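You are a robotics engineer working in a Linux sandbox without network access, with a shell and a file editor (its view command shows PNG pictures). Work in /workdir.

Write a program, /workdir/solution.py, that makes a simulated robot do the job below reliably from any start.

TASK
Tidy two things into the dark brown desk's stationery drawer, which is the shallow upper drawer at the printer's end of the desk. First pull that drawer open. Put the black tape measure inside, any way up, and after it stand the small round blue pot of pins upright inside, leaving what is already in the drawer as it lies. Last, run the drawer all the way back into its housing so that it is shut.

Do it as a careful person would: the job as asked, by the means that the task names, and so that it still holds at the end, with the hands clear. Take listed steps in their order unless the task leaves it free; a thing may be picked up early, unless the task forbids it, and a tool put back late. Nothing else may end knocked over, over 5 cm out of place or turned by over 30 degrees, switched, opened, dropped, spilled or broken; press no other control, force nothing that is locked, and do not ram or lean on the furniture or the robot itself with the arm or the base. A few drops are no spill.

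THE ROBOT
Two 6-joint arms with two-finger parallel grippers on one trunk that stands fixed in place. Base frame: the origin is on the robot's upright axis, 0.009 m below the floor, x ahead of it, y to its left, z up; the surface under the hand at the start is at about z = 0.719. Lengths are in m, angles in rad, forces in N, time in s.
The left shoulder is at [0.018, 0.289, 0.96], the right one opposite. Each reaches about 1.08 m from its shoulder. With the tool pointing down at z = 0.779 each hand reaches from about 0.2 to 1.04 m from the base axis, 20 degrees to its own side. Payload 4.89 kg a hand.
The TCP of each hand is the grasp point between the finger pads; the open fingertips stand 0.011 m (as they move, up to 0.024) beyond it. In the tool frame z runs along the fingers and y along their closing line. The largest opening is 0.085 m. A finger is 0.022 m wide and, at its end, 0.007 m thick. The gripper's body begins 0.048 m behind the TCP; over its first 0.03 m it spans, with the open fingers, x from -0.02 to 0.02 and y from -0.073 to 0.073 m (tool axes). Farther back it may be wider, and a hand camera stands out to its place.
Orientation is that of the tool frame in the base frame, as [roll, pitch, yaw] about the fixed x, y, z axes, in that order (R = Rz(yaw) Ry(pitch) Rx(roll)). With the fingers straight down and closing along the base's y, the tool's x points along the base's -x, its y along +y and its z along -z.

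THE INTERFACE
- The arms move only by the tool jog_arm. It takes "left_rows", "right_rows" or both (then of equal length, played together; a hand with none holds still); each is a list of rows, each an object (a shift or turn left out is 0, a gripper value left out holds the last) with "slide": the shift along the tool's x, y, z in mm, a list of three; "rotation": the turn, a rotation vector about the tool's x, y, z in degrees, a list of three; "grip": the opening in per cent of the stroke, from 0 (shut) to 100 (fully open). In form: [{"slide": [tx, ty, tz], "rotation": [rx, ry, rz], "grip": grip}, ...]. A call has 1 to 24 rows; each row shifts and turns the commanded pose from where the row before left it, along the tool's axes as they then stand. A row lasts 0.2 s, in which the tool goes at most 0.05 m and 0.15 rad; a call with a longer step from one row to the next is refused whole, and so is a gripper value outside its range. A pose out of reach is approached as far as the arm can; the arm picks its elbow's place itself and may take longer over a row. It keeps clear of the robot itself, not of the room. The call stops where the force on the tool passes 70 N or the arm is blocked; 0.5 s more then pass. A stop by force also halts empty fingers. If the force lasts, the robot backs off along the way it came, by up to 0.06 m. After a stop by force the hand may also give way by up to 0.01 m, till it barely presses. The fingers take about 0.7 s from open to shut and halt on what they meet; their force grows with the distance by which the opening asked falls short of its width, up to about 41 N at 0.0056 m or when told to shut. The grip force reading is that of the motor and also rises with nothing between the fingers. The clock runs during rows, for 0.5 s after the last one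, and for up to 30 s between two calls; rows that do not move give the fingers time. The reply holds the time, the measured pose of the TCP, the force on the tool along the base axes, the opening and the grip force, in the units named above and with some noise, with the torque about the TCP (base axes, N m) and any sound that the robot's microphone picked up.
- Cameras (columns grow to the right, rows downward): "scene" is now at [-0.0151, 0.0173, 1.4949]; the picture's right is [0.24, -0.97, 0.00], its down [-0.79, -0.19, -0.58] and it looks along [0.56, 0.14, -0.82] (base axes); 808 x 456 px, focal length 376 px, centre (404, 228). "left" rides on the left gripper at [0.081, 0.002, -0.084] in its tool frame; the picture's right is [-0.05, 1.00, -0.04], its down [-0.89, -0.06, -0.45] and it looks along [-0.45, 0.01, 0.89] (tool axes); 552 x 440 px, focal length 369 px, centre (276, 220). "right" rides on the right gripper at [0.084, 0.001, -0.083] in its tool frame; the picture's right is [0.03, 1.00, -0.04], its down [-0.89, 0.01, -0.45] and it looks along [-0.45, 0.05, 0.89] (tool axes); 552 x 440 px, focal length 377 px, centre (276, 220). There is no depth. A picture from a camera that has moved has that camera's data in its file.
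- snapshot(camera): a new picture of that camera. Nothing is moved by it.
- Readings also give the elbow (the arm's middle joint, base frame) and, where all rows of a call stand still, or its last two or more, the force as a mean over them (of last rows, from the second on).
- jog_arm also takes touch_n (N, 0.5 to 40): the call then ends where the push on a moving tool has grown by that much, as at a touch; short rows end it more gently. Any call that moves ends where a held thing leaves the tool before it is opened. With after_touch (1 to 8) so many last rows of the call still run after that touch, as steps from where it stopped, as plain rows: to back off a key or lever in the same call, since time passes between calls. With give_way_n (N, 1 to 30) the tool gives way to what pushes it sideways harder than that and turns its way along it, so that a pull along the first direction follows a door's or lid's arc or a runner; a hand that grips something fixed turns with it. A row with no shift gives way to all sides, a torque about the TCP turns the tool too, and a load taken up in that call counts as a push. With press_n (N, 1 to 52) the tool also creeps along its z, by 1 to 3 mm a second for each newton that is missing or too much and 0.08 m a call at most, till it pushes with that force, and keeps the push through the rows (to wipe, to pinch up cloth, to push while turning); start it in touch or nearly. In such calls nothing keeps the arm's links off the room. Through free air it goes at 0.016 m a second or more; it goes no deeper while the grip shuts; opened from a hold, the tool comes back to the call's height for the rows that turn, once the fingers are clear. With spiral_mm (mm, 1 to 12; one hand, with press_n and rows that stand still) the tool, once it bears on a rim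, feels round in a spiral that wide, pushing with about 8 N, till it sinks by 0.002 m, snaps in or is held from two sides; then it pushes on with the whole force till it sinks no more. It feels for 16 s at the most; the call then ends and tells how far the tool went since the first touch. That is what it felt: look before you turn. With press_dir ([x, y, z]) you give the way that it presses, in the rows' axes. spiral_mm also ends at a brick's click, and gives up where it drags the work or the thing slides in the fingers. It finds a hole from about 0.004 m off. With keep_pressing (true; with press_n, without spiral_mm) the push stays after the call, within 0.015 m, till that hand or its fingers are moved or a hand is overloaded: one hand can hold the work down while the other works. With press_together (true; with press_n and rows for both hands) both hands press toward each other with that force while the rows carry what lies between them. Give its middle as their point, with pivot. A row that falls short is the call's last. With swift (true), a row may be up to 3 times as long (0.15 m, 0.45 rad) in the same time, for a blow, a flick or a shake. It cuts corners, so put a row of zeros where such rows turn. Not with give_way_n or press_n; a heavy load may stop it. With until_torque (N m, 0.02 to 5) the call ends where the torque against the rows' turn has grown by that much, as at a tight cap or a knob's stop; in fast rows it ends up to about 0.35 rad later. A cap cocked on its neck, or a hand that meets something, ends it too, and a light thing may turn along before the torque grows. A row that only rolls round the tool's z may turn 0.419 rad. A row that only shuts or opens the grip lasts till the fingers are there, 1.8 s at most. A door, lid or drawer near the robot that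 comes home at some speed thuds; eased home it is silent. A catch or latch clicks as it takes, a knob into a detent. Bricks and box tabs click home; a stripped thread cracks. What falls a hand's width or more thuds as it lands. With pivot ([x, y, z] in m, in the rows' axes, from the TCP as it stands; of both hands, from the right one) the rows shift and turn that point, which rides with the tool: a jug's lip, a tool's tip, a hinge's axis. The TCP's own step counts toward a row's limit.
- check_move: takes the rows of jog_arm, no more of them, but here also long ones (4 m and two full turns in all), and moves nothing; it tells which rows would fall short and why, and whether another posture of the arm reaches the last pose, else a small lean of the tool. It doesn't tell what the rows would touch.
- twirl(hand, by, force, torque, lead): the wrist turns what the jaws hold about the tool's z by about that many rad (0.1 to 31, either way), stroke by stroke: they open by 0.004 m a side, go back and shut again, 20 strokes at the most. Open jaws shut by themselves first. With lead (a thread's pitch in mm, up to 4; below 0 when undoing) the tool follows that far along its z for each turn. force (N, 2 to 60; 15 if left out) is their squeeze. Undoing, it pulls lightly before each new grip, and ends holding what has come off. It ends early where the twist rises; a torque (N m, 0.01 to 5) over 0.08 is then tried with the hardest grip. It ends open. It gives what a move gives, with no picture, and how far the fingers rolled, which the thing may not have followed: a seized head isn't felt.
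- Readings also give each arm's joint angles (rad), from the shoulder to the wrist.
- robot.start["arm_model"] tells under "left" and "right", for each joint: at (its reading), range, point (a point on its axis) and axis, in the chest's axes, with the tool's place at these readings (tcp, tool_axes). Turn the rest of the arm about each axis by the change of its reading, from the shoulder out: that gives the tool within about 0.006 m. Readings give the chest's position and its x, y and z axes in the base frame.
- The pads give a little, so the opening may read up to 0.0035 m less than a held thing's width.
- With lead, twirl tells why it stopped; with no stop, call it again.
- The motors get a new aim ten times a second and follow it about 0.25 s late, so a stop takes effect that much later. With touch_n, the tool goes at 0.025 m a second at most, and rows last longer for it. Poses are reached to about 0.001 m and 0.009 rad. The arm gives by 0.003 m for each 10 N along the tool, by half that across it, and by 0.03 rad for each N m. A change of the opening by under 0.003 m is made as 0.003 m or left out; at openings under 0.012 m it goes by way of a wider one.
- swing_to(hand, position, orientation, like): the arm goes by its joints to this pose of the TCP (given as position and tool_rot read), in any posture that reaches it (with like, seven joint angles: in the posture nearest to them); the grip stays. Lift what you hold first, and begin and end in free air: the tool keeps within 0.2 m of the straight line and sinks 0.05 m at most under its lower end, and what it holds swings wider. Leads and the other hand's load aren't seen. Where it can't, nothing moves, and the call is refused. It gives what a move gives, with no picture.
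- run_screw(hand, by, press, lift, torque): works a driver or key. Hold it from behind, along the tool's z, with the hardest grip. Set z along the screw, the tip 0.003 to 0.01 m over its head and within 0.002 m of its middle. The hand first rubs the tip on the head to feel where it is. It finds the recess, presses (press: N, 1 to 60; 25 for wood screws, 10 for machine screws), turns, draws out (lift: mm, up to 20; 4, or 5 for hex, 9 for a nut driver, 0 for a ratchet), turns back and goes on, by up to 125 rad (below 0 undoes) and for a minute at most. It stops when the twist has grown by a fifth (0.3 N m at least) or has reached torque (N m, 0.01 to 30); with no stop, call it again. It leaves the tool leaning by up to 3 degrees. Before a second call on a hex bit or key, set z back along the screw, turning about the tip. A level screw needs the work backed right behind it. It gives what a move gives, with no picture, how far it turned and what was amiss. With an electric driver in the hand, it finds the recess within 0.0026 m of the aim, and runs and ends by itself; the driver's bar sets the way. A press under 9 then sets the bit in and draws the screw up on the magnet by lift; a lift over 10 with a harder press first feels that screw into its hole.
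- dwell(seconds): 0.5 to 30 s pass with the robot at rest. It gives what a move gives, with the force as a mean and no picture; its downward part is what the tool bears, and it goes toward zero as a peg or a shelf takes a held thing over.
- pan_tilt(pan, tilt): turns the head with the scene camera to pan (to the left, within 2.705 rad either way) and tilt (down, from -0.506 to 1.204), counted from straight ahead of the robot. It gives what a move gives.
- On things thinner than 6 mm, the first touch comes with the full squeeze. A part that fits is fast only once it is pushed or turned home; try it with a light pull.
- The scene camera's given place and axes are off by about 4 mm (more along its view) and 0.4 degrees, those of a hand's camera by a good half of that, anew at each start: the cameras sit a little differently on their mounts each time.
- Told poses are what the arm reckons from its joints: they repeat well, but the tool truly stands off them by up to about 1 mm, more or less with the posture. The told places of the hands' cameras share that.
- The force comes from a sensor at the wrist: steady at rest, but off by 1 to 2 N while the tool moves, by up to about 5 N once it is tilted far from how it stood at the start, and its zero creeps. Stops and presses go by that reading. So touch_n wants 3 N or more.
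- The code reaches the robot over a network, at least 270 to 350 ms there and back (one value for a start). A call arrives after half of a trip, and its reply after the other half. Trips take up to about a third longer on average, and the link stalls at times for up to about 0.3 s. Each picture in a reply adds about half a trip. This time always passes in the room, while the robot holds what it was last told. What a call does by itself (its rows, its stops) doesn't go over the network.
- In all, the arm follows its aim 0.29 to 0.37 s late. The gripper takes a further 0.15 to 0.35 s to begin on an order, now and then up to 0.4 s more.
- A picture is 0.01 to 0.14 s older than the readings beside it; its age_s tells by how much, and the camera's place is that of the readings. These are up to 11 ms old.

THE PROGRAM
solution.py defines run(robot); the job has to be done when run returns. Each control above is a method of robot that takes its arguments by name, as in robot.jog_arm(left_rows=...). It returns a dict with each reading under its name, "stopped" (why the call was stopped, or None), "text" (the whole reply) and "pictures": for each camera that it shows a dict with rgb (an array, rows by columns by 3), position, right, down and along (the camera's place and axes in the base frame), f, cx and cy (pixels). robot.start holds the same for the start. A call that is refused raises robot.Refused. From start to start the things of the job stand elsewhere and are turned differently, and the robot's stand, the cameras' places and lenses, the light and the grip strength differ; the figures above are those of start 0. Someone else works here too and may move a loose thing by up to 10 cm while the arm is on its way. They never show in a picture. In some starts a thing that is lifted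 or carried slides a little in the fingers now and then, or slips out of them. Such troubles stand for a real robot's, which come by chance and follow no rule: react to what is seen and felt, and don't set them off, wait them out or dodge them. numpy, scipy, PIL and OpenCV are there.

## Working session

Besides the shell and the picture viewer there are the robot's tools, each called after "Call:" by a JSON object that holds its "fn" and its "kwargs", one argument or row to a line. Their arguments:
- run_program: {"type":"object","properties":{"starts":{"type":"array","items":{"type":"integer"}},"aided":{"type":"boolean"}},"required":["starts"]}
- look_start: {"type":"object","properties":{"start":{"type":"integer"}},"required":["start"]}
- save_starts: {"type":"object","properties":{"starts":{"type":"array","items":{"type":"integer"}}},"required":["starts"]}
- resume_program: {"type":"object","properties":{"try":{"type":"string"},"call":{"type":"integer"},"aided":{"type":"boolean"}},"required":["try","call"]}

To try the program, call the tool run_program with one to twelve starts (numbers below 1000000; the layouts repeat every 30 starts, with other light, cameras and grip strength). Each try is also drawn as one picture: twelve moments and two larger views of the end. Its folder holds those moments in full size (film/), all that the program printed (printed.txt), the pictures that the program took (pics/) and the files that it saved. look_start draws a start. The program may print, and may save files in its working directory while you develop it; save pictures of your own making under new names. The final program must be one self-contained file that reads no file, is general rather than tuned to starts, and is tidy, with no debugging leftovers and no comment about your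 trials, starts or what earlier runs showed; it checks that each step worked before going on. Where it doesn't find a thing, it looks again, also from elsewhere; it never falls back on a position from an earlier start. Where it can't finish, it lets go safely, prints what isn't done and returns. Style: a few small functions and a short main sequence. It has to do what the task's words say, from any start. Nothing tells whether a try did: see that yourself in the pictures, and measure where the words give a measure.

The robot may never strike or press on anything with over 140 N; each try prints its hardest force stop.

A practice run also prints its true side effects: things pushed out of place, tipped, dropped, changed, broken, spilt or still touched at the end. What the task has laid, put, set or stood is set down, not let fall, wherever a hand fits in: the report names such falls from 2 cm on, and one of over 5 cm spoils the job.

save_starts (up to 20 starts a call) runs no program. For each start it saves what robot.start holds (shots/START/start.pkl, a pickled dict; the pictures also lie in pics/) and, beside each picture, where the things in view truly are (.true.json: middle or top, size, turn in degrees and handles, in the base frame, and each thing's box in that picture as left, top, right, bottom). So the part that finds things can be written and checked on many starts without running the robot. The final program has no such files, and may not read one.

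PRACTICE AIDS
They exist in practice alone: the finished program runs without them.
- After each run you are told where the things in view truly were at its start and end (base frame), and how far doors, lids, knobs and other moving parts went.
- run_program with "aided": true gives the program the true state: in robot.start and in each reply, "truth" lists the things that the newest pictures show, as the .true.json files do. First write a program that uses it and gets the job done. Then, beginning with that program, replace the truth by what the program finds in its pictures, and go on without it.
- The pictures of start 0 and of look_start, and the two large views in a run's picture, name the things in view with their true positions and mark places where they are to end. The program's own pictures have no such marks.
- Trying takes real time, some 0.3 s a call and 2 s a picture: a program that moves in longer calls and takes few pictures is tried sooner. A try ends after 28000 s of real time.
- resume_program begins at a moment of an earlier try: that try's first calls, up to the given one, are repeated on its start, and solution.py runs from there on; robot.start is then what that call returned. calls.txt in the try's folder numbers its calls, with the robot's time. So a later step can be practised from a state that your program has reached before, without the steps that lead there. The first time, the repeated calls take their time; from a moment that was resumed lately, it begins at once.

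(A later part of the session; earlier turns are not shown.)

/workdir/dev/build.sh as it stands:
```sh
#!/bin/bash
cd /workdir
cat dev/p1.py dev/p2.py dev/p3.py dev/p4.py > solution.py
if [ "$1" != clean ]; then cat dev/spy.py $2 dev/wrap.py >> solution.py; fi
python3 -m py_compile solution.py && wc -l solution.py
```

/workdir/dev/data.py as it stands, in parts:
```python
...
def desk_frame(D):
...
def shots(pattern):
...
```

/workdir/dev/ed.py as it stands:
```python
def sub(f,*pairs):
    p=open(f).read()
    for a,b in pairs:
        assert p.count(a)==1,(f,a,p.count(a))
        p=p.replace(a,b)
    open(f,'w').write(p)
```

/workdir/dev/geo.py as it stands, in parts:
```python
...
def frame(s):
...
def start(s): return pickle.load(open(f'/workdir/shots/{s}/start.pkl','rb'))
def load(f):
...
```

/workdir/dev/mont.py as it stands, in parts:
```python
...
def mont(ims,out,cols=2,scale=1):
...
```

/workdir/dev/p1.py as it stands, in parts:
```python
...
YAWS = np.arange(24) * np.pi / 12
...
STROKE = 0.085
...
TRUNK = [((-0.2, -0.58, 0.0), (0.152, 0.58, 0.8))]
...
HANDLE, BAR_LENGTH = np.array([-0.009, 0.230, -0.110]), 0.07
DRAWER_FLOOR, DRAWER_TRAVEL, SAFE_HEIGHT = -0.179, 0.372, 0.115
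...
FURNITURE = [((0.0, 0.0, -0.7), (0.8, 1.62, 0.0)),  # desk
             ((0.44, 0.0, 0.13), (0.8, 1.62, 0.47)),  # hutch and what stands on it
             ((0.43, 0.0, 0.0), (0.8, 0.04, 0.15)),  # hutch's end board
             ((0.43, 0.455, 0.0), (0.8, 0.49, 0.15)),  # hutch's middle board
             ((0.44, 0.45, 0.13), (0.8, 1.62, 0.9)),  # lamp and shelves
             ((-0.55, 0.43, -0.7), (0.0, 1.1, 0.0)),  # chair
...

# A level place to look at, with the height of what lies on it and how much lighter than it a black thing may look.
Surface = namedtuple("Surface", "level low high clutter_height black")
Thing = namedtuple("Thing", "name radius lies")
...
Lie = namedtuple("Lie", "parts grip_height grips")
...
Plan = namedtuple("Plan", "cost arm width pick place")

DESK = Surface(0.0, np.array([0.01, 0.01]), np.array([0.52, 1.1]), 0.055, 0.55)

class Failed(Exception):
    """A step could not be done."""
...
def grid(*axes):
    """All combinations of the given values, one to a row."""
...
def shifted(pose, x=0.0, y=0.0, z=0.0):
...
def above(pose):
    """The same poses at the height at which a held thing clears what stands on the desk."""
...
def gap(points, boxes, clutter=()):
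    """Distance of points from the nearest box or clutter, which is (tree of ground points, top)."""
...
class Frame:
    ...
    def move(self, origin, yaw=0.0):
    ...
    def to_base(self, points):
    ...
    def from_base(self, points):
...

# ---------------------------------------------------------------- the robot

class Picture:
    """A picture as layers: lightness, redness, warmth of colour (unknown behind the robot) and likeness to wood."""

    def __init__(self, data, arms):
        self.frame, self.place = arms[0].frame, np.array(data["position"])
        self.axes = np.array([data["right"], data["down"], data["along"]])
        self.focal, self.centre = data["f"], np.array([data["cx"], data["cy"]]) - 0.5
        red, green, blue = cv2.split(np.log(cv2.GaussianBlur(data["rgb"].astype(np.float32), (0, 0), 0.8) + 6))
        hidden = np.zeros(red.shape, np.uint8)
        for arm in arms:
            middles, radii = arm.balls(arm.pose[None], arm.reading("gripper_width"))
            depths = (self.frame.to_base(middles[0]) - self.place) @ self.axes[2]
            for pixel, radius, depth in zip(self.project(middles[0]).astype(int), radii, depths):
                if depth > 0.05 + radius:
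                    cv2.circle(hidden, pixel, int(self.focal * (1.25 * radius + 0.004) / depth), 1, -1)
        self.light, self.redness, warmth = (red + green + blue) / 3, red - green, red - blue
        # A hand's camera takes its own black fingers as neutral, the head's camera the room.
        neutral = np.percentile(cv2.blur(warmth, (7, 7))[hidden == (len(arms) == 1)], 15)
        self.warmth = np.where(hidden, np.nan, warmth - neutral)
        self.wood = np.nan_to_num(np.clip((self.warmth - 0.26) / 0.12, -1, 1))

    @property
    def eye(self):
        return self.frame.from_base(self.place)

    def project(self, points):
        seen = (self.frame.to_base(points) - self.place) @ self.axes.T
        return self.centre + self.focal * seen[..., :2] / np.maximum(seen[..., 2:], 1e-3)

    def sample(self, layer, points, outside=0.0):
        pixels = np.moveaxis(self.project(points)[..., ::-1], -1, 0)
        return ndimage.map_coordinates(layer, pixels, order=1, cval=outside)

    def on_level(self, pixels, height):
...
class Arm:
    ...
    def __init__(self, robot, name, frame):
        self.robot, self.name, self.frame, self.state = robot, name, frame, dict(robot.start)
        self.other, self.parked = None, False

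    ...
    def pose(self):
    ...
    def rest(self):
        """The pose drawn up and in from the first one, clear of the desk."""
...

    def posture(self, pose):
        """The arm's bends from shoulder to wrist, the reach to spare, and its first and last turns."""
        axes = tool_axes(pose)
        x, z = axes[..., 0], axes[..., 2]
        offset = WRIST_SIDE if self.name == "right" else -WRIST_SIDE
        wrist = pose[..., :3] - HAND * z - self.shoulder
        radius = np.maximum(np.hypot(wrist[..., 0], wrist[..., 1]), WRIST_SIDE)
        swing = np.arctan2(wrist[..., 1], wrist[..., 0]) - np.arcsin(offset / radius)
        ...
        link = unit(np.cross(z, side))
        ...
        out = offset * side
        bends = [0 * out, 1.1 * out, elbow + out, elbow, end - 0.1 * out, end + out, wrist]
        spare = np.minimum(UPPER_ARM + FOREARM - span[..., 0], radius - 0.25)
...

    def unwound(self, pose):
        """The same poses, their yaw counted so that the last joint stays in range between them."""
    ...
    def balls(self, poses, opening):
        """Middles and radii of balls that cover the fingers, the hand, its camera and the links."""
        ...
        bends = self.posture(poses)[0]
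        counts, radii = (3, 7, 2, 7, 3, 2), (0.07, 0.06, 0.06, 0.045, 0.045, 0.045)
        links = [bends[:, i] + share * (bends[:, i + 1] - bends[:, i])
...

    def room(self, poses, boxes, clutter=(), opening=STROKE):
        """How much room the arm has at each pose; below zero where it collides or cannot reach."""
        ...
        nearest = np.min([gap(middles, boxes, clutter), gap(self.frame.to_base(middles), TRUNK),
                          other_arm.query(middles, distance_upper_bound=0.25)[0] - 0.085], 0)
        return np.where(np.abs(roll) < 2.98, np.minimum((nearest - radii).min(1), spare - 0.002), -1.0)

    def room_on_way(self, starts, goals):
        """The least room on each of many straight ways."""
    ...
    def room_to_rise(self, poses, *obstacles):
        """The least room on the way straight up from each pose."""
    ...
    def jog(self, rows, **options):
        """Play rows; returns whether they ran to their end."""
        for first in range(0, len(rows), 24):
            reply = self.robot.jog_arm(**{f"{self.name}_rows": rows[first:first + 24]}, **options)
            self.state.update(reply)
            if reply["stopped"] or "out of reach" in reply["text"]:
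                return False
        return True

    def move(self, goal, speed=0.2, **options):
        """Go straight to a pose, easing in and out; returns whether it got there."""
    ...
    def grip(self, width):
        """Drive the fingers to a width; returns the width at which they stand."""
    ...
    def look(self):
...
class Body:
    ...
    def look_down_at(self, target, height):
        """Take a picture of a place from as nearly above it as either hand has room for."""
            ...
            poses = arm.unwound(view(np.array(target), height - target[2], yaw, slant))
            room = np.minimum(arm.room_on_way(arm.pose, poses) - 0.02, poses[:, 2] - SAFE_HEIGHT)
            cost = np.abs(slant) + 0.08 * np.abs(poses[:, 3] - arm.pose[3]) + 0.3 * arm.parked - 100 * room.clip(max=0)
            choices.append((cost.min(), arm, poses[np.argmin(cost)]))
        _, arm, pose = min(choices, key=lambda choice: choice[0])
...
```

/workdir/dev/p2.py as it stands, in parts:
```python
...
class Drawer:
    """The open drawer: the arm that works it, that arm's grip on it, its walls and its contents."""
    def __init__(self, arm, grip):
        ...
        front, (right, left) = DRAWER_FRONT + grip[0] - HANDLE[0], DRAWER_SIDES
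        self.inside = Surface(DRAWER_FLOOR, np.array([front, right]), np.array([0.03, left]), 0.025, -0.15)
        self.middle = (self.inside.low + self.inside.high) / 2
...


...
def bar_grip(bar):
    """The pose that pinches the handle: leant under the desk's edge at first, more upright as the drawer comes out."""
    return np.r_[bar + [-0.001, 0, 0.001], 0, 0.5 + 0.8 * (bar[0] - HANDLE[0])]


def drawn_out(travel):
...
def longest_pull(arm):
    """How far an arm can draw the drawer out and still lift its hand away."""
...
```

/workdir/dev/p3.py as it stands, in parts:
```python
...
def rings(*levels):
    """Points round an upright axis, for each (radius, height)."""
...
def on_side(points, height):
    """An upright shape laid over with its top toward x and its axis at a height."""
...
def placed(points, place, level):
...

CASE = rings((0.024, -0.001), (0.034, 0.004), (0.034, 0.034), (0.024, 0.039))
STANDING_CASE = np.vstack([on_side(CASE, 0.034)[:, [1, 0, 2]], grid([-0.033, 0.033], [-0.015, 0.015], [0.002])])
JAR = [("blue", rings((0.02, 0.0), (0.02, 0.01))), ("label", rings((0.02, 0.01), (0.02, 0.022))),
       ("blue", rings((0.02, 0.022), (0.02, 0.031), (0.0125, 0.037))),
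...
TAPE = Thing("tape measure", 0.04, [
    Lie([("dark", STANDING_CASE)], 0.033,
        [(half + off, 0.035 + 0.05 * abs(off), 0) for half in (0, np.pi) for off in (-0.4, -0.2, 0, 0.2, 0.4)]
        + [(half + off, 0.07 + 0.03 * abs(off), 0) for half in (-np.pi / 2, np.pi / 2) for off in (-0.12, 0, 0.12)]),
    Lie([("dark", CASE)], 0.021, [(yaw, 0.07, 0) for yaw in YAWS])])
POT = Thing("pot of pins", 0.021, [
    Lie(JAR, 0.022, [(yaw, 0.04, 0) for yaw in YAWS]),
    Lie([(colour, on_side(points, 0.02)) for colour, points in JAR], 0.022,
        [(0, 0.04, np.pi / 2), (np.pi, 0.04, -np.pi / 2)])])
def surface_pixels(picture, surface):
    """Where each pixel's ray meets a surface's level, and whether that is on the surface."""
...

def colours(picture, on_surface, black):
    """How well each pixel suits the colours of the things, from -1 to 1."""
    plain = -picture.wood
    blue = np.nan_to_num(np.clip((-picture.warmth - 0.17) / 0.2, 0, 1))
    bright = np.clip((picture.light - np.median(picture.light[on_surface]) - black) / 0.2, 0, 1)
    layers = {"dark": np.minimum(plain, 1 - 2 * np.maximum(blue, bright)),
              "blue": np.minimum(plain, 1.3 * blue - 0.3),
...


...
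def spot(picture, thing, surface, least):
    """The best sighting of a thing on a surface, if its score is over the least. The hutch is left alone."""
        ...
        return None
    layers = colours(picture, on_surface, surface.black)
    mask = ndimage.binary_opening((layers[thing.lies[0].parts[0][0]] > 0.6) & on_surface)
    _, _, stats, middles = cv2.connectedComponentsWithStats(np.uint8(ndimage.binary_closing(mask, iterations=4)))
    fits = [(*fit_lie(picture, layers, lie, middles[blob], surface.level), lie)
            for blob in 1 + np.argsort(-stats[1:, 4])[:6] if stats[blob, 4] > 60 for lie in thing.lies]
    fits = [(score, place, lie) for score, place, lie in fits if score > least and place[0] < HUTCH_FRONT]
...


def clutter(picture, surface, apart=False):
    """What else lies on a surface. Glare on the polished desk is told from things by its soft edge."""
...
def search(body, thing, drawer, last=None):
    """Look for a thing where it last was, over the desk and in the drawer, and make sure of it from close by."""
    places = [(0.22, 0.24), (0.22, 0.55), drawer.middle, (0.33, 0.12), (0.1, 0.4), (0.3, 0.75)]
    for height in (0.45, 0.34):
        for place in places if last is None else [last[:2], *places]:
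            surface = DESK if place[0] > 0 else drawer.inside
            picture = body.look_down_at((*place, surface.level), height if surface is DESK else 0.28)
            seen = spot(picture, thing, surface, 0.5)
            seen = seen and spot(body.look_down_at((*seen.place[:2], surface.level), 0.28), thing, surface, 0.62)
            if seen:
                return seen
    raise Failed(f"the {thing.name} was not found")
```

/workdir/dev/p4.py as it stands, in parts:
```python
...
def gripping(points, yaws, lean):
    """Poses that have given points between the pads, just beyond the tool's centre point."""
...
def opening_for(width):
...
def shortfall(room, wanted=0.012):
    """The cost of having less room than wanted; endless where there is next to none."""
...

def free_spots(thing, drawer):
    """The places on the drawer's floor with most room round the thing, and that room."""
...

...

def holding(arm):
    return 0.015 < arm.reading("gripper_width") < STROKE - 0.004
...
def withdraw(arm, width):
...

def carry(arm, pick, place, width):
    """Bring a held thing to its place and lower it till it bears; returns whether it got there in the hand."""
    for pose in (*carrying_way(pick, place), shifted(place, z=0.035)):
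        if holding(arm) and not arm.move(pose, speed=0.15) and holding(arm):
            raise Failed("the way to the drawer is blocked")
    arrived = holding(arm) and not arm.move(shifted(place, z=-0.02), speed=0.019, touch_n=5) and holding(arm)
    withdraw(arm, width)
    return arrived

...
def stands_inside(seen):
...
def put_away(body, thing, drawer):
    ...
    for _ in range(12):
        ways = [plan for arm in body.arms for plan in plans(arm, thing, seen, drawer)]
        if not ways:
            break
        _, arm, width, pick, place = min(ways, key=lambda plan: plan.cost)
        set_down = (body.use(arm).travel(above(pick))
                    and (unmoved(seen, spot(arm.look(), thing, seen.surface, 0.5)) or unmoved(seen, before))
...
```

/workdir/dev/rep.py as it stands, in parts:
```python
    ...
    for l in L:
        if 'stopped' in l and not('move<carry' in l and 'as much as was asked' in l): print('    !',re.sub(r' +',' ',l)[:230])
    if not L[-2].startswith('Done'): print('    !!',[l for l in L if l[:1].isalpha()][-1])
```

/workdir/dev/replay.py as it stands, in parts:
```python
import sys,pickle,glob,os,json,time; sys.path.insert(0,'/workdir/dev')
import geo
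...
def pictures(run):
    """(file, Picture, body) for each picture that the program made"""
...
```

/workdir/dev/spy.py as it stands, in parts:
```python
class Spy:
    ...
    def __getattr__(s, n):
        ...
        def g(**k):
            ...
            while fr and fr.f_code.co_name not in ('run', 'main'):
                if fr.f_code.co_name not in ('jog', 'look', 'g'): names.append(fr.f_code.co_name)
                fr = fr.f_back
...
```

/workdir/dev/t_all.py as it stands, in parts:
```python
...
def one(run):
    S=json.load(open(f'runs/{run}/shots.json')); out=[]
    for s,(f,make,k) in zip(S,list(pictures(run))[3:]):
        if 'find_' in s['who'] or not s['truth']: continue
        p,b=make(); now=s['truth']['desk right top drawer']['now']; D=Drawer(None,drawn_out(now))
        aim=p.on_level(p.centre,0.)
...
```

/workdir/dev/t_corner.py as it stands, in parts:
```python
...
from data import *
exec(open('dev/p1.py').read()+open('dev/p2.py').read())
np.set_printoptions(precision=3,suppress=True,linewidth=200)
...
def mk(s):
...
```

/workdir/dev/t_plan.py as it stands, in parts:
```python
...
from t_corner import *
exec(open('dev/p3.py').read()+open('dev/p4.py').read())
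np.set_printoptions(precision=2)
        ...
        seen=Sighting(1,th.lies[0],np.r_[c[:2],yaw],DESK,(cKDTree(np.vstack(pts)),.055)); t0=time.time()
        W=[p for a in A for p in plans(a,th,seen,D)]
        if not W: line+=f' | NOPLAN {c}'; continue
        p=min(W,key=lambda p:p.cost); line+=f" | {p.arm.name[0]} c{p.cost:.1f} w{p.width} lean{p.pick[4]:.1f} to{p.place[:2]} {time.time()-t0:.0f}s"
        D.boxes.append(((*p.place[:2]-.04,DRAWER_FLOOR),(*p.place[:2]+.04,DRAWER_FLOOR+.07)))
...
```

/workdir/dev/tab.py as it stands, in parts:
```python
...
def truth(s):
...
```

```bash
cd /workdir && cat > dev/v_layer.py <<'E'
import sys; sys.path.insert(0,'/workdir/dev')
from replay import *
ims=[]
for a in sys.argv[1:]:
    run,n,w=a.split(':'); th=TAPE if w=='t' else POT
    S=json.load(open(f'runs/{run}/shots.json'))
    for s,(f,make,k) in zip(S,list(pictures(run))[3:]):
        if f'/{n}_' not in f: continue
        p,b=make(); t=b.frame.from_base(s['truth'][th.name]['centre']); c=p.project(t)
        sf=DESK if t[2]>0 else Drawer(None,drawn_out(s['truth']['desk right top drawer']['now'])).inside
        on=surface_pixels(p,sf)[1]; L=colours(p,on,sf.black)[th.lies[0].parts[0][0]]
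        size=0.07*p.focal/np.linalg.norm(p.eye-t); z=110/size; M=z*np.c_[np.eye(2),size-c]
        im=cv2.warpAffine(cv2.imread(f),M,(220,220),flags=cv2.INTER_CUBIC); im=np.uint8(255*(im/255)**.7)
        l=cv2.cvtColor(cv2.warpAffine(np.uint8(127+127*L),M,(220,220)),cv2.COLOR_GRAY2BGR)
        r=spot(p,th,sf,.2)
        if r:
            for _,pts in r.lie.parts: cv2.polylines(l,[cv2.convexHull(np.int32(z*(p.project(placed(pts,r.place,sf.level))+size-c)))],True,(0,0,255))
            cv2.putText(im,f'{r.score:.2f}',(2,14),0,.5,(255,255,255))
        ims.append(np.vstack([im,l]))
mont(ims,'/tmp/m.png',min(7,len(ims)))
E
python3 dev/v_layer.py 018_start28:062:t 018_start28:090:t 018_start75:065:t 018_start75:093:t 014_start17:142:t 014_start2:100:t 018_start88:105:t 018_start75:093:p 018_start75:111:p 014_start2:126:p 014_start2:041:t 014_start2:058:t 014_start17:099:t 013_start0:096:t
```

```text
(no output)
```

View /tmp/m.png

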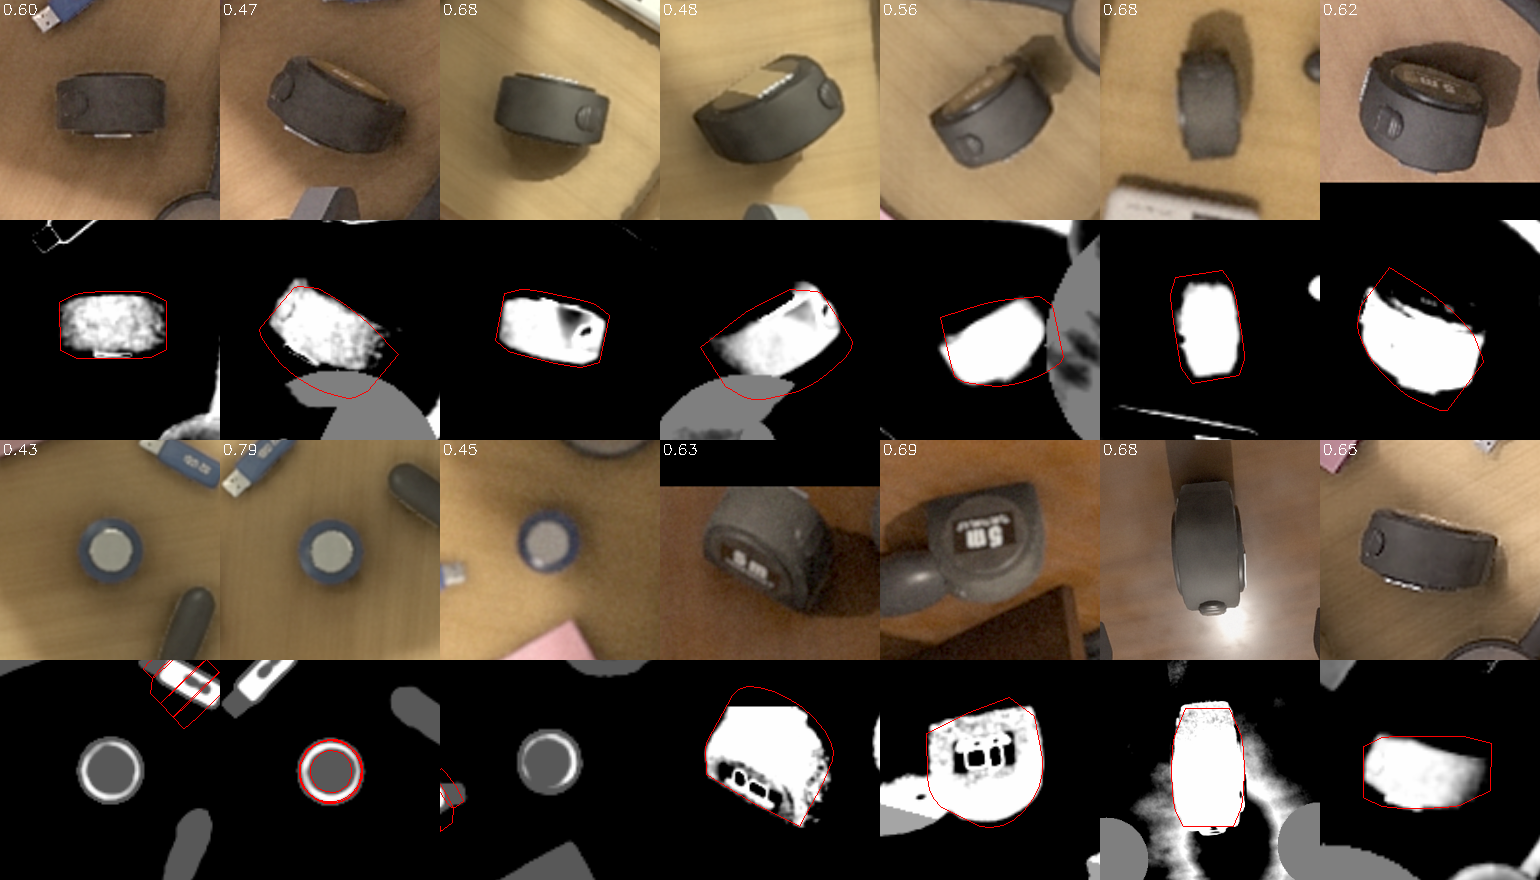

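```bash
cd /workdir && cat > /tmp/e.py <<'E'
import sys; sys.path.insert(0,'dev')
from ed import sub
sub('dev/p1.py',
('''# A level place to look at, with the height of what lies on it and how much lighter than it a black thing may look.
Surface = namedtuple("Surface", "level low high clutter_height black")''',
'''# A level place: how high things lie on it, how much lighter than it a black one may look, and the warmth it casts.
Surface = namedtuple("Surface", "level low high clutter_height black cast")'''),
("0.055, 0.55)","0.055, 0.55, 0.0)"))
sub('dev/p2.py',("0.025, -0.15)","0.025, 0.05, 0.08)"))
sub('dev/p3.py',
('''CASE = rings((0.024, -0.001), (0.034, 0.004), (0.034, 0.034), (0.024, 0.039))
STANDING_CASE = np.vstack([on_side(CASE, 0.034)[:, [1, 0, 2]], grid([-0.033, 0.033], [-0.015, 0.015], [0.002])])
''','''CASE = np.vstack([grid([-half, half], [-0.015, 0.015], [height]) for half, height in
                  ((0.036, 0), (0.035, 0.034), (0.032, 0.049), (0.024, 0.061), (0.01, 0.068))])
'''),
('''Lie([("dark", STANDING_CASE)]''','''Lie([("dark", CASE)]'''),
('''    Lie([("dark", CASE)], 0.021, [(yaw, 0.07, 0) for yaw in YAWS])])''',
'''    Lie([("dark", CASE[:, [0, 2, 1]] + [0, -0.034, 0.016]), ("label", rings((0.024, 0.031)))], 0.016,
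        [(quarter + off, 0.07 + 0.03 * abs(off), 0) for quarter in YAWS[::6] for off in (-0.15, 0, 0.15)])])'''),
('''def colours(picture, on_surface, black):''','''def colours(picture, surface, on_surface):'''),
('''    plain = -picture.wood
    blue = np.nan_to_num(np.clip((-picture.warmth - 0.17) / 0.2, 0, 1))
    bright = np.clip((picture.light - np.median(picture.light[on_surface]) - black) / 0.2, 0, 1)
''','''    plain = -woodiness(picture.warmth - surface.cast)
    blue = np.nan_to_num(np.clip((surface.cast - picture.warmth - 0.17) / 0.2, 0, 1))
    bright = np.clip((picture.light - np.median(picture.light[on_surface]) - surface.black) / 0.2, 0, 1)
'''),
("colours(picture, on_surface, surface.black)","colours(picture, surface, on_surface)"),
("(layers[thing.lies[0].parts[0][0]] > 0.6) & on_surface)","(layers[thing.lies[0].parts[0][0]] > 0.5) & on_surface, np.ones((2, 2)))"),
("stats[blob, 4] > 60","stats[blob, 4] > 40"),
)
sub('dev/p1.py',("self.wood = np.nan_to_num(np.clip((self.warmth - 0.26) / 0.12, -1, 1))","self.wood = woodiness(self.warmth)"),
('''# ---------------------------------------------------------------- the robot

''','''# ---------------------------------------------------------------- the robot

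def woodiness(warmth):
    """How like wood a colour is, from -1 to 1."""
    return np.nan_to_num(np.clip((warmth - 0.26) / 0.12, -1, 1))


'''))
sub('dev/v_layer.py',("colours(p,on,sf.black)","colours(p,sf,on)"))
E
python3 /tmp/e.py; python3 dev/t_all.py 013 014 018 | tail -50
```

```text
FALSE 013_start0/pics/031_right.png tape drawer False 1 look_dow 0.77 [-565. -271.] -50 0 [-0.23  0.11]
FALSE 013_start0/pics/033_right.png tape drawer False 1 look_dow 0.68 [-565. -259.] -44 0 [-0.23  0.13]
FALSE 013_start0/pics/098_right.png tape drawer False 1 look_dow 0.67 [-102.  -24.] -29 0 [-0.22  0.12]
FALSE 013_start1/pics/029_right.png tape drawer False 1 look_dow 0.6 [-476. -113.] 48 1 [-0.24  0.13]
FALSE 013_start1/pics/031_right.png tape drawer False 1 look_dow 0.76 [-483. -111.] 39 1 [-0.25  0.13]
FALSE 013_start1/pics/088_right.png tape drawer False 1 look_dow 0.57 [-125.    4.] -52 1 [-0.25  0.14]
FALSE 014_start17/pics/031_left.png tape drawer False 1 look_dow 0.56 [-525.  -36.] -4 1 [-0.19  0.34]
WEAK 014_start17/pics/037_left.png tape desk True 1 look_dow 0.67 [0. 3.] 22 0 [0.34 0.37]
WEAK 014_start17/pics/081_right.png tape desk True 1 put_away 0.68 [-3.  1.] -1 0 [0.28 0.32]
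WEAK 014_start17/pics/099_right.png tape desk True 1 put_away 0.57 [-14.   3.] 34 1 [0.21 0.28]
WEAK 014_start17/pics/142_right.png tape drawer True 1 look_dow 0.59 [  1. -11.] -21 0 [-0.12  0.13]
FALSE 014_start17/pics/144_right.png tape drawer False 1 look_dow 0.8 [ -7. -37.] -83 1 [-0.13  0.11]
FALSE 014_start2/pics/027_right.png tape drawer False 1 look_dow 0.64 [-429. -187.] 32 1 [-0.05  0.13]
FALSE 014_start2/pics/030_right.png tape drawer False 1 look_dow 0.62 [-610.   -7.] 38 1 [-0.23  0.31]
FALSE 014_start2/pics/038_right.png tape drawer False 1 look_dow 0.69 [-426. -183.] 71 1 [-0.05  0.13]
WEAK 014_start2/pics/041_right.png tape desk True 1 look_dow 0.6 [-1. 11.] -4 0 [0.38 0.33]
WEAK 014_start2/pics/041_right.png pot  desk True 0 look_dow 0.86 [-3.  8.] -7 0 [0.19 0.32]
WEAK 014_start2/pics/058_right.png tape desk True 1 look_dow 0.66 [ 5. -1.] 23 0 [0.38 0.31]
MISS 014_start2/pics/126_right.png tape drawer True 1 look_dow 0.72 [  39. -203.] -66 1 [-0.04  0.12]
WEAK 014_start2/pics/135_right.png tape drawer True 1 look_dow 0.68 [0. 7.] 23 0 [-0.08  0.33]
FALSE 014_start33/pics/139_left.png tape drawer False 1 look_dow 0.56 [-299. -573.] 41 0 [0.01 0.11]
FALSE 014_start33/pics/141_left.png tape drawer False 1 look_dow 0.56 [-485. -554.] -42 1 [-0.17  0.13]
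FALSE 014_start75/pics/030_right.png tape drawer False 1 look_dow 0.57 [-483. -433.] 58 1 [-0.25  0.12]
FALSE 014_start75/pics/033_right.png tape drawer False 1 look_dow 0.59 [-485. -427.] -32 1 [-0.25  0.13]
WEAK 014_start88/pics/106_right.png tape drawer True 1 look_dow 0.8 [-8. -1.] -9 0 [-0.13  0.16]
WEAK 014_start88/pics/108_right.png tape drawer True 1 look_dow 0.72 [-8. -2.] -15 0 [-0.13  0.16]
FALSE 018_start17/pics/031_left.png tape drawer False 1 look_dow 0.6 [-491.  -38.] -11 1 [-0.15  0.33]
WEAK 018_start17/pics/037_left.png tape desk True 1 look_dow 0.66 [1. 2.] 21 0 [0.34 0.37]
FALSE 018_start17/pics/102_right.png tape drawer False 90 look_dow 0.59 [-429.   -5.] 55 1 [-0.2   0.32]
WEAK 018_start17/pics/104_right.png tape desk True 90 look_dow 0.6 [-4.  8.] -87 1 [0.23 0.33]
WEAK 018_start17/pics/109_right.png tape desk True 90 look_dow 0.65 [ 3. -1.] -89 1 [0.24 0.32]
WEAK 018_start28/pics/090_right.png tape drawer True 1 look_dow 0.6 [ 3. -1.] -7 0 [-0.12  0.17]
WEAK 018_start28/pics/092_right.png tape drawer True 1 look_dow 0.61 [ 3. -1.] -7 0 [-0.12  0.17]
FALSE 018_start75/pics/030_right.png tape drawer False 1 look_dow 0.56 [-486. -432.] -34 1 [-0.25  0.12]
FALSE 018_start75/pics/033_right.png tape drawer False 1 look_dow 0.6 [-484. -427.] 57 1 [-0.25  0.13]
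WEAK 018_start75/pics/093_right.png tape drawer True 1 look_dow 0.55 [9. 3.] 0 0 [-0.06  0.33]
WEAK 018_start75/pics/111_right.png tape drawer True 1 look_dow 0.66 [2. 0.] -14 0 [-0.06  0.33]
WEAK 018_start75/pics/113_right.png tape drawer True 1 look_dow 0.65 [2. 1.] -12 0 [-0.06  0.33]
WEAK 018_start88/pics/103_right.png tape drawer True 1 look_dow 0.69 [-7. -3.] -15 0 [-0.13  0.16]
WEAK 018_start88/pics/105_right.png tape drawer True 1 look_dow 0.64 [-8. -5.] -18 0 [-0.14  0.16]
FALSE 018_start93/pics/039_left.png tape drawer False 1 look_dow 0.56 [-483. -549.] -43 0 [-0.17  0.14]
('desk', 'pot ', 'up') 63 [0.72  0.802 0.88  0.92  0.95 ] [2.236 4.219 8.544]
('desk', 'tape', 'FALSE') 28 [0.3   0.307 0.425 0.5   0.52 ] 
('desk', 'tape', 'lying') 17 [0.6  0.74 0.91 0.92 0.92] [2.    4.628 8.944]
('desk', 'tape', 'up') 60 [0.57  0.698 0.845 0.92  0.96 ] [ 2.914  4.535 14.318]
('drawer', 'pot ', 'FALSE') 56 [0.39 0.41 0.43 0.45 0.46] 
('drawer', 'pot ', 'up') 23 [0.7   0.782 0.83  0.88  0.89 ] [3.    4.219 5.385]
('drawer', 'tape', 'FALSE') 38 [0.41  0.471 0.56  0.699 0.8  ] 
('drawer', 'tape', 'up') 42 [0.55  0.641 0.82  0.879 0.9  ] [ 4.     8.018 11.045]
```

```bash
cd /workdir && cat > /tmp/e.py <<'E'
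import sys; sys.path.insert(0,'dev')
from ed import sub
sub('dev/p2.py',("0.025, 0.05, 0.08)","0.025, -0.08, 0.06)"))
sub('dev/p3.py',
('("label", rings((0.024, 0.031)))','("white", rings((0.024, 0.031)))'),
('''    layers = {"dark": np.minimum(plain, 1 - 2 * np.maximum(blue, bright)),''',
'''    pink = np.clip((picture.redness - np.median(picture.redness[on_surface])) / 0.1, 0, 1)
    layers = {"dark": np.minimum(plain, 1 - 2 * np.max([blue, bright, pink], 0)),'''))
E
python3 /tmp/e.py; python3 dev/t_all.py 013 014 018 | tail -50
```

```text
FALSE 013_start0/pics/031_right.png tape drawer False 1 look_dow 0.61 [-360. -259.] -30 1 [-0.02  0.13]
WEAK 014_start17/pics/037_left.png tape desk True 1 look_dow 0.67 [0. 3.] 22 0 [0.34 0.37]
WEAK 014_start17/pics/081_right.png tape desk True 1 put_away 0.68 [-3.  1.] -1 0 [0.28 0.32]
WEAK 014_start17/pics/099_right.png tape desk True 1 put_away 0.5 [-1.  4.] -33 0 [0.23 0.28]
WEAK 014_start17/pics/142_right.png tape drawer True 1 look_dow 0.56 [  2. -13.] -21 0 [-0.12  0.13]
WEAK 014_start2/pics/041_right.png tape desk True 1 look_dow 0.6 [-1. 11.] -4 0 [0.38 0.33]
WEAK 014_start2/pics/041_right.png pot  desk True 0 look_dow 0.86 [-3.  8.] -7 0 [0.19 0.32]
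WEAK 014_start2/pics/058_right.png tape desk True 1 look_dow 0.66 [ 5. -1.] 23 0 [0.38 0.31]
WEAK 014_start2/pics/126_right.png tape drawer True 1 look_dow 0.68 [3. 7.] 21 0 [-0.08  0.33]
WEAK 014_start2/pics/135_right.png tape drawer True 1 look_dow 0.67 [1. 9.] 24 0 [-0.08  0.34]
FALSE 018_start17/pics/031_left.png tape drawer False 1 look_dow 0.59 [-561.  -73.] -1 1 [-0.22  0.3 ]
WEAK 018_start17/pics/037_left.png tape desk True 1 look_dow 0.66 [1. 2.] 21 0 [0.34 0.37]
WEAK 018_start17/pics/104_right.png tape desk True 90 look_dow 0.57 [-4.  8.] -87 1 [0.23 0.33]
WEAK 018_start17/pics/109_right.png tape desk True 90 look_dow 0.61 [ 3. -1.] -89 1 [0.24 0.32]
WEAK 018_start28/pics/090_right.png tape drawer True 1 look_dow 0.58 [ 3. -2.] -3 0 [-0.12  0.17]
WEAK 018_start28/pics/092_right.png tape drawer True 1 look_dow 0.59 [ 3. -1.] -7 0 [-0.12  0.17]
WEAK 018_start75/pics/093_right.png tape drawer True 1 look_dow 0.53 [8. 3.] 0 0 [-0.06  0.33]
WEAK 018_start75/pics/101_right.png tape drawer True 1 look_dow 0.68 [ 2. -1.] -8 0 [-0.06  0.33]
WEAK 018_start75/pics/111_right.png tape drawer True 1 look_dow 0.62 [ 3. -0.] -18 0 [-0.06  0.33]
WEAK 018_start75/pics/113_right.png tape drawer True 1 look_dow 0.61 [3. 0.] -18 0 [-0.06  0.33]
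WEAK 018_start88/pics/103_right.png tape drawer True 1 look_dow 0.69 [-6. -2.] -14 0 [-0.13  0.16]
WEAK 018_start88/pics/105_right.png tape drawer True 1 look_dow 0.63 [-8. -5.] -21 0 [-0.13  0.16]
('desk', 'pot ', 'up') 63 [0.72  0.802 0.88  0.92  0.95 ] [2.236 4.219 8.544]
('desk', 'tape', 'FALSE') 21 [0.32 0.36 0.43 0.5  0.5 ] 
('desk', 'tape', 'lying') 17 [0.57  0.694 0.87  0.88  0.88 ] [2.236 4.628 8.944]
('desk', 'tape', 'up') 60 [0.5   0.698 0.845 0.92  0.96 ] [ 2.914  4.266 11.045]
('drawer', 'pot ', 'FALSE') 56 [0.39 0.41 0.44 0.45 0.46] 
('drawer', 'pot ', 'up') 23 [0.73  0.784 0.84  0.88  0.9  ] [3.162 4.219 5.385]
('drawer', 'tape', 'FALSE') 37 [0.4   0.436 0.49  0.512 0.61 ] 
('drawer', 'tape', 'up') 43 [0.53  0.612 0.82  0.88  0.91 ] [ 4.     7.923 13.153]
```

```bash
cd /workdir && cat > /tmp/e.py <<'E'
import sys; sys.path.insert(0,'dev')
from ed import sub
sub('dev/p1.py',
("elbow, end - 0.1 * out, end + out, wrist]","elbow, end, end + out, wrist]"),
("counts, radii = (3, 7, 2, 7, 3, 2), (0.07, 0.06, 0.06, 0.045, 0.045, 0.045)","counts, radii = (2, 6, 2, 7, 3, 2), np.array([0.075, 0.075, 0.075, 0.07, 0.064, 0.052]) + self.berth"),
("self.other, self.parked = None, False","self.other, self.parked, self.berth = None, False, 0.0"),
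('''        """Play rows; returns whether they ran to their end."""''','''        """Play rows; returns whether they ran to their end. Once blocked, the links get a wider berth."""'''),
('''            self.state.update(reply)
''','''            self.state.update(reply)
            self.berth += 0.01 * self.blocked
'''),
('''    def posture(self, pose):''','''    @property
    def blocked(self):
        return "blocked" in (self.state["stopped"] or "")

    def posture(self, pose):'''),
("other_arm.query(middles, distance_upper_bound=0.25)[0] - 0.085]","other_arm.query(middles, distance_upper_bound=0.25)[0] - 0.07]"),
('''            room = np.minimum(arm.room_on_way(arm.pose, poses) - 0.02, poses[:, 2] - SAFE_HEIGHT)
            cost = np.abs(slant) + 0.08 * np.abs(poses[:, 3] - arm.pose[3]) + 0.3 * arm.parked - 100 * room.clip(max=0)
''','''            lack = np.sum(np.clip([0.015 - arm.room_on_way(arm.pose, poses), 0.02 - arm.room(poses, FURNITURE),
                                   SAFE_HEIGHT - poses[:, 2]], 0, None), 0)
            cost = np.abs(slant) + 0.08 * np.abs(poses[:, 3] - arm.pose[3]) + 0.3 * arm.parked + 100 * lack
'''))
E
python3 /tmp/e.py; cat > /tmp/a.py <<'E'
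import sys,time; sys.path.insert(0,'dev')
from t_corner import *
res=[]
for s in sorted(map(int,os.listdir('shots'))):
    r,F,A=mk(s); T=geo.truth(s); F.origin,F.axes=desk_frame(T['desk right top drawer'])
    L=[longest_pull(a) for a in A]
    if max(L)<.37:
        print(s,np.round(L,3),'yaw',np.degrees(np.arctan2(F.axes[1,0],F.axes[0,0])).round(),F.to_base(HANDLE))
        for a,l in zip(A,L):
            if l<.2: continue
            p=drawn_out(l+.02); P=np.array([p+sh*(above(p)-p) for sh in (0,.5,1)]); m,rad=a.balls(P,STROKE); o=cKDTree(a.other.balls(a.other.rest[None],STROKE)[0][0])
            for n,g in (('furn',gap(m,FURNITURE)),('trunk',gap(F.to_base(m),TRUNK)),('other',o.query(m)[0]-.07)): print('  ',a.name,n,(g-rad).min(1),(g-rad).argmin(1))
            print('   spare',a.posture(P)[1])
E
python3 /tmp/a.py; grep -h "out of reach\|other arm\|itself" runs/01[4-7]_start33/log.txt runs/01[5-7]*/printed.txt | cut -c1-420 | head -5
```

```text
33 [0.27  0.252] yaw -6.0 [0.669 0.276 0.604]
   right furn [0.123 0.125 0.125] [ 4 13 13]
   right trunk [0.055 0.085 0.085] [32 13 13]
   right other [0.056 0.003 0.005] [32 32 32]
   spare [0.137 0.149 0.143]
   left furn [0.053 0.052 0.059] [28 25 29]
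   left trunk [-0.     0.07   0.085] [29 29 13]
   left other [0.413 0.326 0.349] [14 20 20]
   spare [0.041 0.041 0.041]
93 [0.294 0.252] yaw -6.0 [0.669 0.276 0.604]
   right furn [0.123 0.125 0.125] [ 4 13 13]
   right trunk [0.039 0.075 0.085] [32 11 13]
   right other [0.054 0.003 0.006] [32 32 32]
   spare [0.142 0.154 0.147]
   left furn [0.053 0.052 0.059] [28 25 29]
   left trunk [-0.     0.07   0.085] [29 29 13]
   left other [0.419 0.419 0.419] [14 14 14]
   spare [0.041 0.041 0.041]
['left_joint angles: [0.168, -0.035, 0.0, 0.789, 0.761, 1.571, -0.358]', 'left_elbow: [0.0439, 0.4161, 1.3851]', 'right_joint angles: [-0.213, 1.389, 0.0, 0.051, 1.461, 1.491, 1.822]', 'right_elbow: [0.4701, -0.5009, 1.0369]', 'right hand out of reach, approached as far as the arm can: row 14 (row 14: joint 3 at its end (1 is at the shoulder); short by 0.003 m and 0.052 rad)', "right joints allow a turn about the too
['right hand out of reach, approached as far as the arm can: row 1 (row 1: the arm would meet the other arm; short by 0.009 m and 0.0 rad)'] ['right hand out of reach, approached as far as the arm can']
[0, 0, 20.0] right hand would fall short: row 1, 2, 3, 4, 5, 6, 7, 8 (row 1: the arm would meet the other arm; short by 0.02 m and 0.0 rad; no clear posture reaches the last pose from here; it does with the tool turned by [0.035, 0.262, 0.0] rad about the base axes)
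[10, 0, 20.0] right hand would fall short: row 1, 2, 3, 4, 5, 6, 7, 8 (row 1: the arm would meet the other arm; short by 0.022 m and 0.0 rad; another posture of the arm reaches the last pose)
[0, -10, 20.0] right hand would fall short: row 1, 2, 3, 4, 5, 6, 7, 8 (row 1: the arm would meet the other arm; short by 0.022 m and 0.0 rad; no clear posture reaches the last pose from here; it does with the tool turned by [-0.14, 0.209, -0.087] rad about the base axes)
```

```bash
cd /workdir && cat > /tmp/e.py <<'E'
import sys; sys.path.insert(0,'dev')
from ed import sub
sub('dev/p2.py',
('''    """The pose that pinches the handle: leant under the desk's edge at first, more upright as the drawer comes out."""
    return np.r_[bar + [-0.001, 0, 0.001], 0, 0.5 + 0.8 * (bar[0] - HANDLE[0])]''',
'''    """The pose that pinches the handle: leant under the desk's edge, nearly upright once the drawer is out."""
    return np.r_[bar + [-0.001, 0, 0.001], 0, max(0.5 + 1.6 * (bar[0] - HANDLE[0]), 0.06)]'''))
sub('dev/p3.py',
('''    places = [(0.22, 0.24), (0.22, 0.55), drawer.middle, (0.33, 0.12), (0.1, 0.4), (0.3, 0.75)]
    for height in (0.45, 0.34):
        for place in places if last is None else [last[:2], *places]:
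            surface = DESK if place[0] > 0 else drawer.inside
            picture = body.look_down_at((*place, surface.level), height if surface is DESK else 0.28)
            seen = spot(picture, thing, surface, 0.5)
            seen = seen and spot(body.look_down_at((*seen.place[:2], surface.level), 0.28), thing, surface, 0.62)
            if seen:
''','''    places = [(0.22, 0.24), (0.22, 0.55), (0.33, 0.12), (0.08, 0.15), (0.1, 0.45), (0.3, 0.75)]
    if last is not None:
        places = [last[:2], *places[:2], drawer.middle, *places[2:], drawer.middle + [0.1, 0]]
    for height, aside, least in ((0.45, 0.0, 0.7), (0.36, 0.04, 0.62)):
        for place in places:
            surface = DESK if place[0] > 0 else drawer.inside
            picture = body.look_down_at((*place, surface.level), height if surface is DESK else 0.26)
            seen = spot(picture, thing, surface, 0.52)
            if seen:
                seen = spot(body.look_down_at((*seen.place[:2] - aside, surface.level), 0.26), thing, surface, least)
            if seen:
'''))
s=open('dev/p4.py').read()
a=s.index('def free_spots'); b=s.index('def holding')
s=s[:a]+'''def free_spots(thing, surface, boxes, lying):
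    """The places on a surface with most room round the thing, and that room."""
    spots = grid(*map(np.arange, surface.low, surface.high, (0.015, 0.015)), [surface.level + 0.02])
    walls = [(low, high) for low, high in boxes if high[2] > surface.level]
    room = gap(spots, walls, lying) - thing.radius
    best = np.argsort(-room)[:40]
    return spots[best, :2], room[best]


def carrying_way(pick, place):
    """From above one pose to above another, keeping over the desk or the drawer."""
    middle = (pick + place) / 2
    if max(pick[0], place[0]) > 0:
        middle[:2] = max(middle[0], 0.05), (place if pick[0] > 0 else pick)[1]
    return above(np.array([pick, middle, place]))


def plans(arm, thing, seen, grips, surface, boxes, lying):
    """Ever better ways for an arm to take a thing and set it on a surface, clear of what is lying there."""
    spots, margins = free_spots(thing, surface, boxes, lying)
    height, (x, y, yaw), best = seen.lie.grip_height, seen.place, np.inf
    for lean in sorted(np.arange(-1.2, 0.81, 0.1), key=abs):
        for width, righting in sorted({grip[1:] for grip in grips}):
            turns, opening = [yaw + grip[0] for grip in grips if grip[1:] == (width, righting)], opening_for(width)
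            picks = arm.unwound(gripping([(x, y, seen.surface.level + height)], turns, lean))
            pick_cost = shortfall(arm.room_to_rise(picks, boxes, [seen.clutter], opening))
            pick_cost += abs(lean) + 30 * width + 0.1 * np.abs(picks[:, 3:] - arm.pose[3:]).sum(1) + 0.5 * arm.parked
            if pick_cost.min() >= best:
                continue
            places = arm.unwound(gripping(np.c_[spots, [surface.level + height] * len(spots)], YAWS, lean + righting))
            place_cost = shortfall(arm.room_to_rise(places, boxes, lying, opening))
            place_cost += np.repeat(shortfall(margins, 0.025) / 3, len(YAWS))
            cost = pick_cost[:, None] + place_cost + 0.1 * np.abs(picks[:, None, 3] - places[:, 3])
            for i, j in zip(*np.unravel_index(np.argsort(cost, axis=None)[:60:3], cost.shape)):
                way = carrying_way(picks[i], places[j])
                if cost[i, j] < best and arm.room_on_way(way[:-1], way[1:]).min() > 0:
                    best = cost[i, j]
                    yield Plan(best, arm, width, picks[i], places[j])


def best_plan(body, *problem):
    return min((plan for arm in body.arms for plan in plans(arm, *problem)), key=lambda plan: plan.cost, default=None)


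def next_step(body, thing, seen, drawer):
    """A plan into the drawer; failing that, one to a handy spot on the desk, standing the thing up if it can."""
    plan = best_plan(body, thing, seen, seen.lie.grips, drawer.inside, drawer.boxes, drawer.contents)
    if plan or stands_inside(seen):
        return plan
    lying = [clutter(body.look_down_at((*(HANDY.low + HANDY.high) / 2, 0), 0.45), DESK)]
    as_it_lies = [(yaw, width, 0) for yaw, width, _ in seen.lie.grips]
    return (best_plan(body, thing, seen, seen.lie.grips, HANDY, drawer.boxes, lying)
            or best_plan(body, thing, seen, as_it_lies, HANDY, drawer.boxes, lying))


'''+s[b:]
open('dev/p4.py','w').write(s)
sub('dev/p4.py',
('''def carry(arm, pick, place, width):
    """Bring a held thing to its place and lower it till it bears; returns whether it got there in the hand."""
    for pose in (*carrying_way(pick, place), shifted(place, z=0.035)):
        if holding(arm) and not arm.move(pose, speed=0.15) and holding(arm):
            raise Failed("the way to the drawer is blocked")
    arrived = holding(arm) and not arm.move(shifted(place, z=-0.02), speed=0.019, touch_n=5) and holding(arm)
    withdraw(arm, width)
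''','''def bring(arm, place):
    """Bring a held thing to a place and lower it till it bears; returns whether it got there in the hand."""
    way = *carrying_way(arm.pose, place), shifted(place, z=0.035)
    return (all(arm.move(pose, speed=0.15) and holding(arm) for pose in way)
            and not arm.move(shifted(place, z=-0.02), speed=0.019, touch_n=5) and holding(arm) and not arm.blocked)


def carry(arm, pick, place, width):
    """Set a held thing down at its place, or else back where it was; returns whether it got to its place."""
    arrived = bring(arm, place)
    if not arrived and holding(arm) and not bring(arm, pick) and holding(arm):
        raise Failed(f"the {arm.name} arm is blocked")
    withdraw(arm, width)
'''),
('''        ways = [plan for arm in body.arms for plan in plans(arm, thing, seen, drawer)]
        if not ways:
            break
        _, arm, width, pick, place = min(ways, key=lambda plan: plan.cost)
''','''        plan = next_step(body, thing, seen, drawer)
        if not plan:
            break
        _, arm, width, pick, place = plan
'''))
sub('dev/p1.py',('0.055, 0.55, 0.0)\n','0.055, 0.55, 0.0)\nHANDY = DESK._replace(low=np.array([0.07, 0.12]), high=np.array([0.2, 0.36]))\n'))
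sub('dev/t_plan.py',("W=[p for a in A for p in plans(a,th,seen,D)]","W=[p for a in A for p in plans(a,th,seen,seen.lie.grips,D.inside,D.boxes,D.contents)]\n        if not W:\n            W=[p for a in A for p in plans(a,th,seen,seen.lie.grips,HANDY,D.boxes,[seen.clutter])]\n            if W:\n                p=min(W,key=lambda p:p.cost); line+=f' | STAGE c{p.cost:.1f}'; seen=seen._replace(place=np.r_[p.place[:2],yaw+p.place[3]-p.pick[3]]); W=[p for a in A for p in plans(a,th,seen,seen.lie.grips,D.inside,D.boxes,D.contents)]"),("w{p.width}","w{p.width:.3f}"))
E
python3 /tmp/e.py; python3 -c "
import pickle;print([k for k in pickle.load(open('shots/0/start.pkl','rb')) if 'left' not in k and 'right' not in k])"; (python3 dev/t_plan.py $(ls shots | sort -n | awk 'NR%2') > /tmp/pa.txt &  python3 dev/t_plan.py $(ls shots | sort -n | awk 'NR%2==0') > /tmp/pb.txt; wait); sort -n /tmp/pa.txt /tmp/pb.txt | grep -E "NOPLAN|STAGE|c[4-9]|c3\.[5-9]| [lr] 0\.(2|3[0-5])|v0.00|v-"; cat /tmp/pa.txt /tmp/pb.txt | wc -l
```

```text
['stopped', 'text', 'time_s', 'chest position', 'chest axes', 'head pan, tilt', 'pictures', 'arm_model']
15 r 0.37/0.37 v0.081 | r c4.2 w0.070 lean-0.7 to[-0.11  0.19] 3s | r c1.2 w0.040 lean0.0 to[-0.07  0.33] 2s
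16 r 0.37/0.37 v0.081 | r c3.6 w0.055 lean-0.7 to[-0.1   0.19] 8s | r c1.2 w0.040 lean0.0 to[-0.07  0.33] 1s
17 l 0.37/0.28 v0.081 | r c3.2 w0.035 lean0.5 to[-0.11  0.19] 6s | r c3.5 w0.040 lean0.5 to[-0.06  0.31] 2s
19 r 0.37/0.37 v0.081 | r c3.6 w0.070 lean0.4 to[-0.11  0.19] 2s | r c1.2 w0.040 lean0.0 to[-0.07  0.33] 1s
23 l 0.37/0.36 v0.081 | r c3.5 w0.035 lean-0.8 to[-0.06  0.32] 3s | r c2.0 w0.040 lean-0.2 to[-0.1   0.19] 1s
26 r 0.37/0.37 v0.081 | r c3.5 w0.055 lean-0.6 to[-0.1   0.19] 8s | r c1.2 w0.040 lean0.0 to[-0.07  0.33] 0s
28 r 0.37/0.37 v0.081 | r c4.2 w0.070 lean-0.7 to[-0.1   0.19] 3s | r c1.2 w0.040 lean0.0 to[-0.07  0.33] 1s
33 l 0.31/0.31 v0.040 | l c3.3 w0.045 lean0.5 to[-0.08  0.15] 5s | l c4.5 w0.040 lean0.3 to[-0.03  0.27] 3s
45 r 0.37/0.37 v0.081 | r c4.2 w0.070 lean-0.7 to[-0.11  0.19] 3s | r c1.2 w0.040 lean0.0 to[-0.07  0.33] 2s
49 r 0.37/0.37 v0.081 | r c3.6 w0.070 lean0.4 to[-0.11  0.19] 2s | r c1.2 w0.040 lean0.0 to[-0.07  0.33] 1s
56 r 0.37/0.37 v0.081 | r c3.5 w0.055 lean-0.6 to[-0.1   0.19] 8s | r c1.2 w0.040 lean0.0 to[-0.07  0.33] 0s
75 r 0.37/0.37 v0.081 | r c5.3 w0.074 lean0.6 to[-0.11  0.19] 2s | r c1.2 w0.040 lean0.0 to[-0.07  0.33] 2s
76 r 0.37/0.37 v0.081 | r c3.6 w0.055 lean-0.7 to[-0.1   0.19] 8s | r c1.2 w0.040 lean0.0 to[-0.07  0.33] 1s
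77 l 0.37/0.28 v0.081 | r c3.2 w0.035 lean0.5 to[-0.11  0.19] 5s | r c3.6 w0.040 lean0.5 to[-0.06  0.31] 2s
79 r 0.37/0.37 v0.081 | r c3.6 w0.070 lean0.4 to[-0.11  0.19] 2s | r c1.2 w0.040 lean0.0 to[-0.07  0.33] 1s
86 r 0.37/0.37 v0.081 | r c3.5 w0.055 lean-0.6 to[-0.1   0.19] 8s | r c1.2 w0.040 lean0.0 to[-0.07  0.33] 0s
88 l 0.37/0.29 v0.081 | r c4.3 w0.074 lean0.5 to[-0.11  0.19] 4s | l c1.4 w0.040 lean0.1 to[-0.07  0.31] 2s
93 r 0.34/0.31 v0.029 | l c3.3 w0.035 lean0.6 to[-0.08  0.22] 5s | l c2.2 w0.040 lean0.3 to[-0.1  0.1] 1s
113 l 0.37/0.36 v0.081 | r c3.5 w0.035 lean-0.8 to[-0.06  0.32] 2s | r c2.0 w0.040 lean-0.2 to[-0.1   0.19] 1s
143 l 0.37/0.36 v0.081 | r c3.5 w0.035 lean-0.8 to[-0.06  0.32] 2s | r c2.0 w0.040 lean-0.2 to[-0.1   0.19] 1s
167 l 0.37/0.28 v0.081 | r c3.2 w0.035 lean0.5 to[-0.11  0.19] 6s | r c3.8 w0.040 lean-0.5 to[-0.13  0.1 ] 2s
90
```

```bash
cd /workdir && sed -i "s/if 'stopped' in l and not('move<carry' in l and 'as much as was asked' in l)/if 'leant' in l or 'stopped' in l and not('move<bring' in l and 'as much as was asked' in l)/" dev/rep.py && sed -i "s/not in ('jog', 'look', 'g')/not in ('jog', 'look', 'g', '<genexpr>')/" dev/spy.py && dev/build.sh
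```

```text
937 solution.py
```

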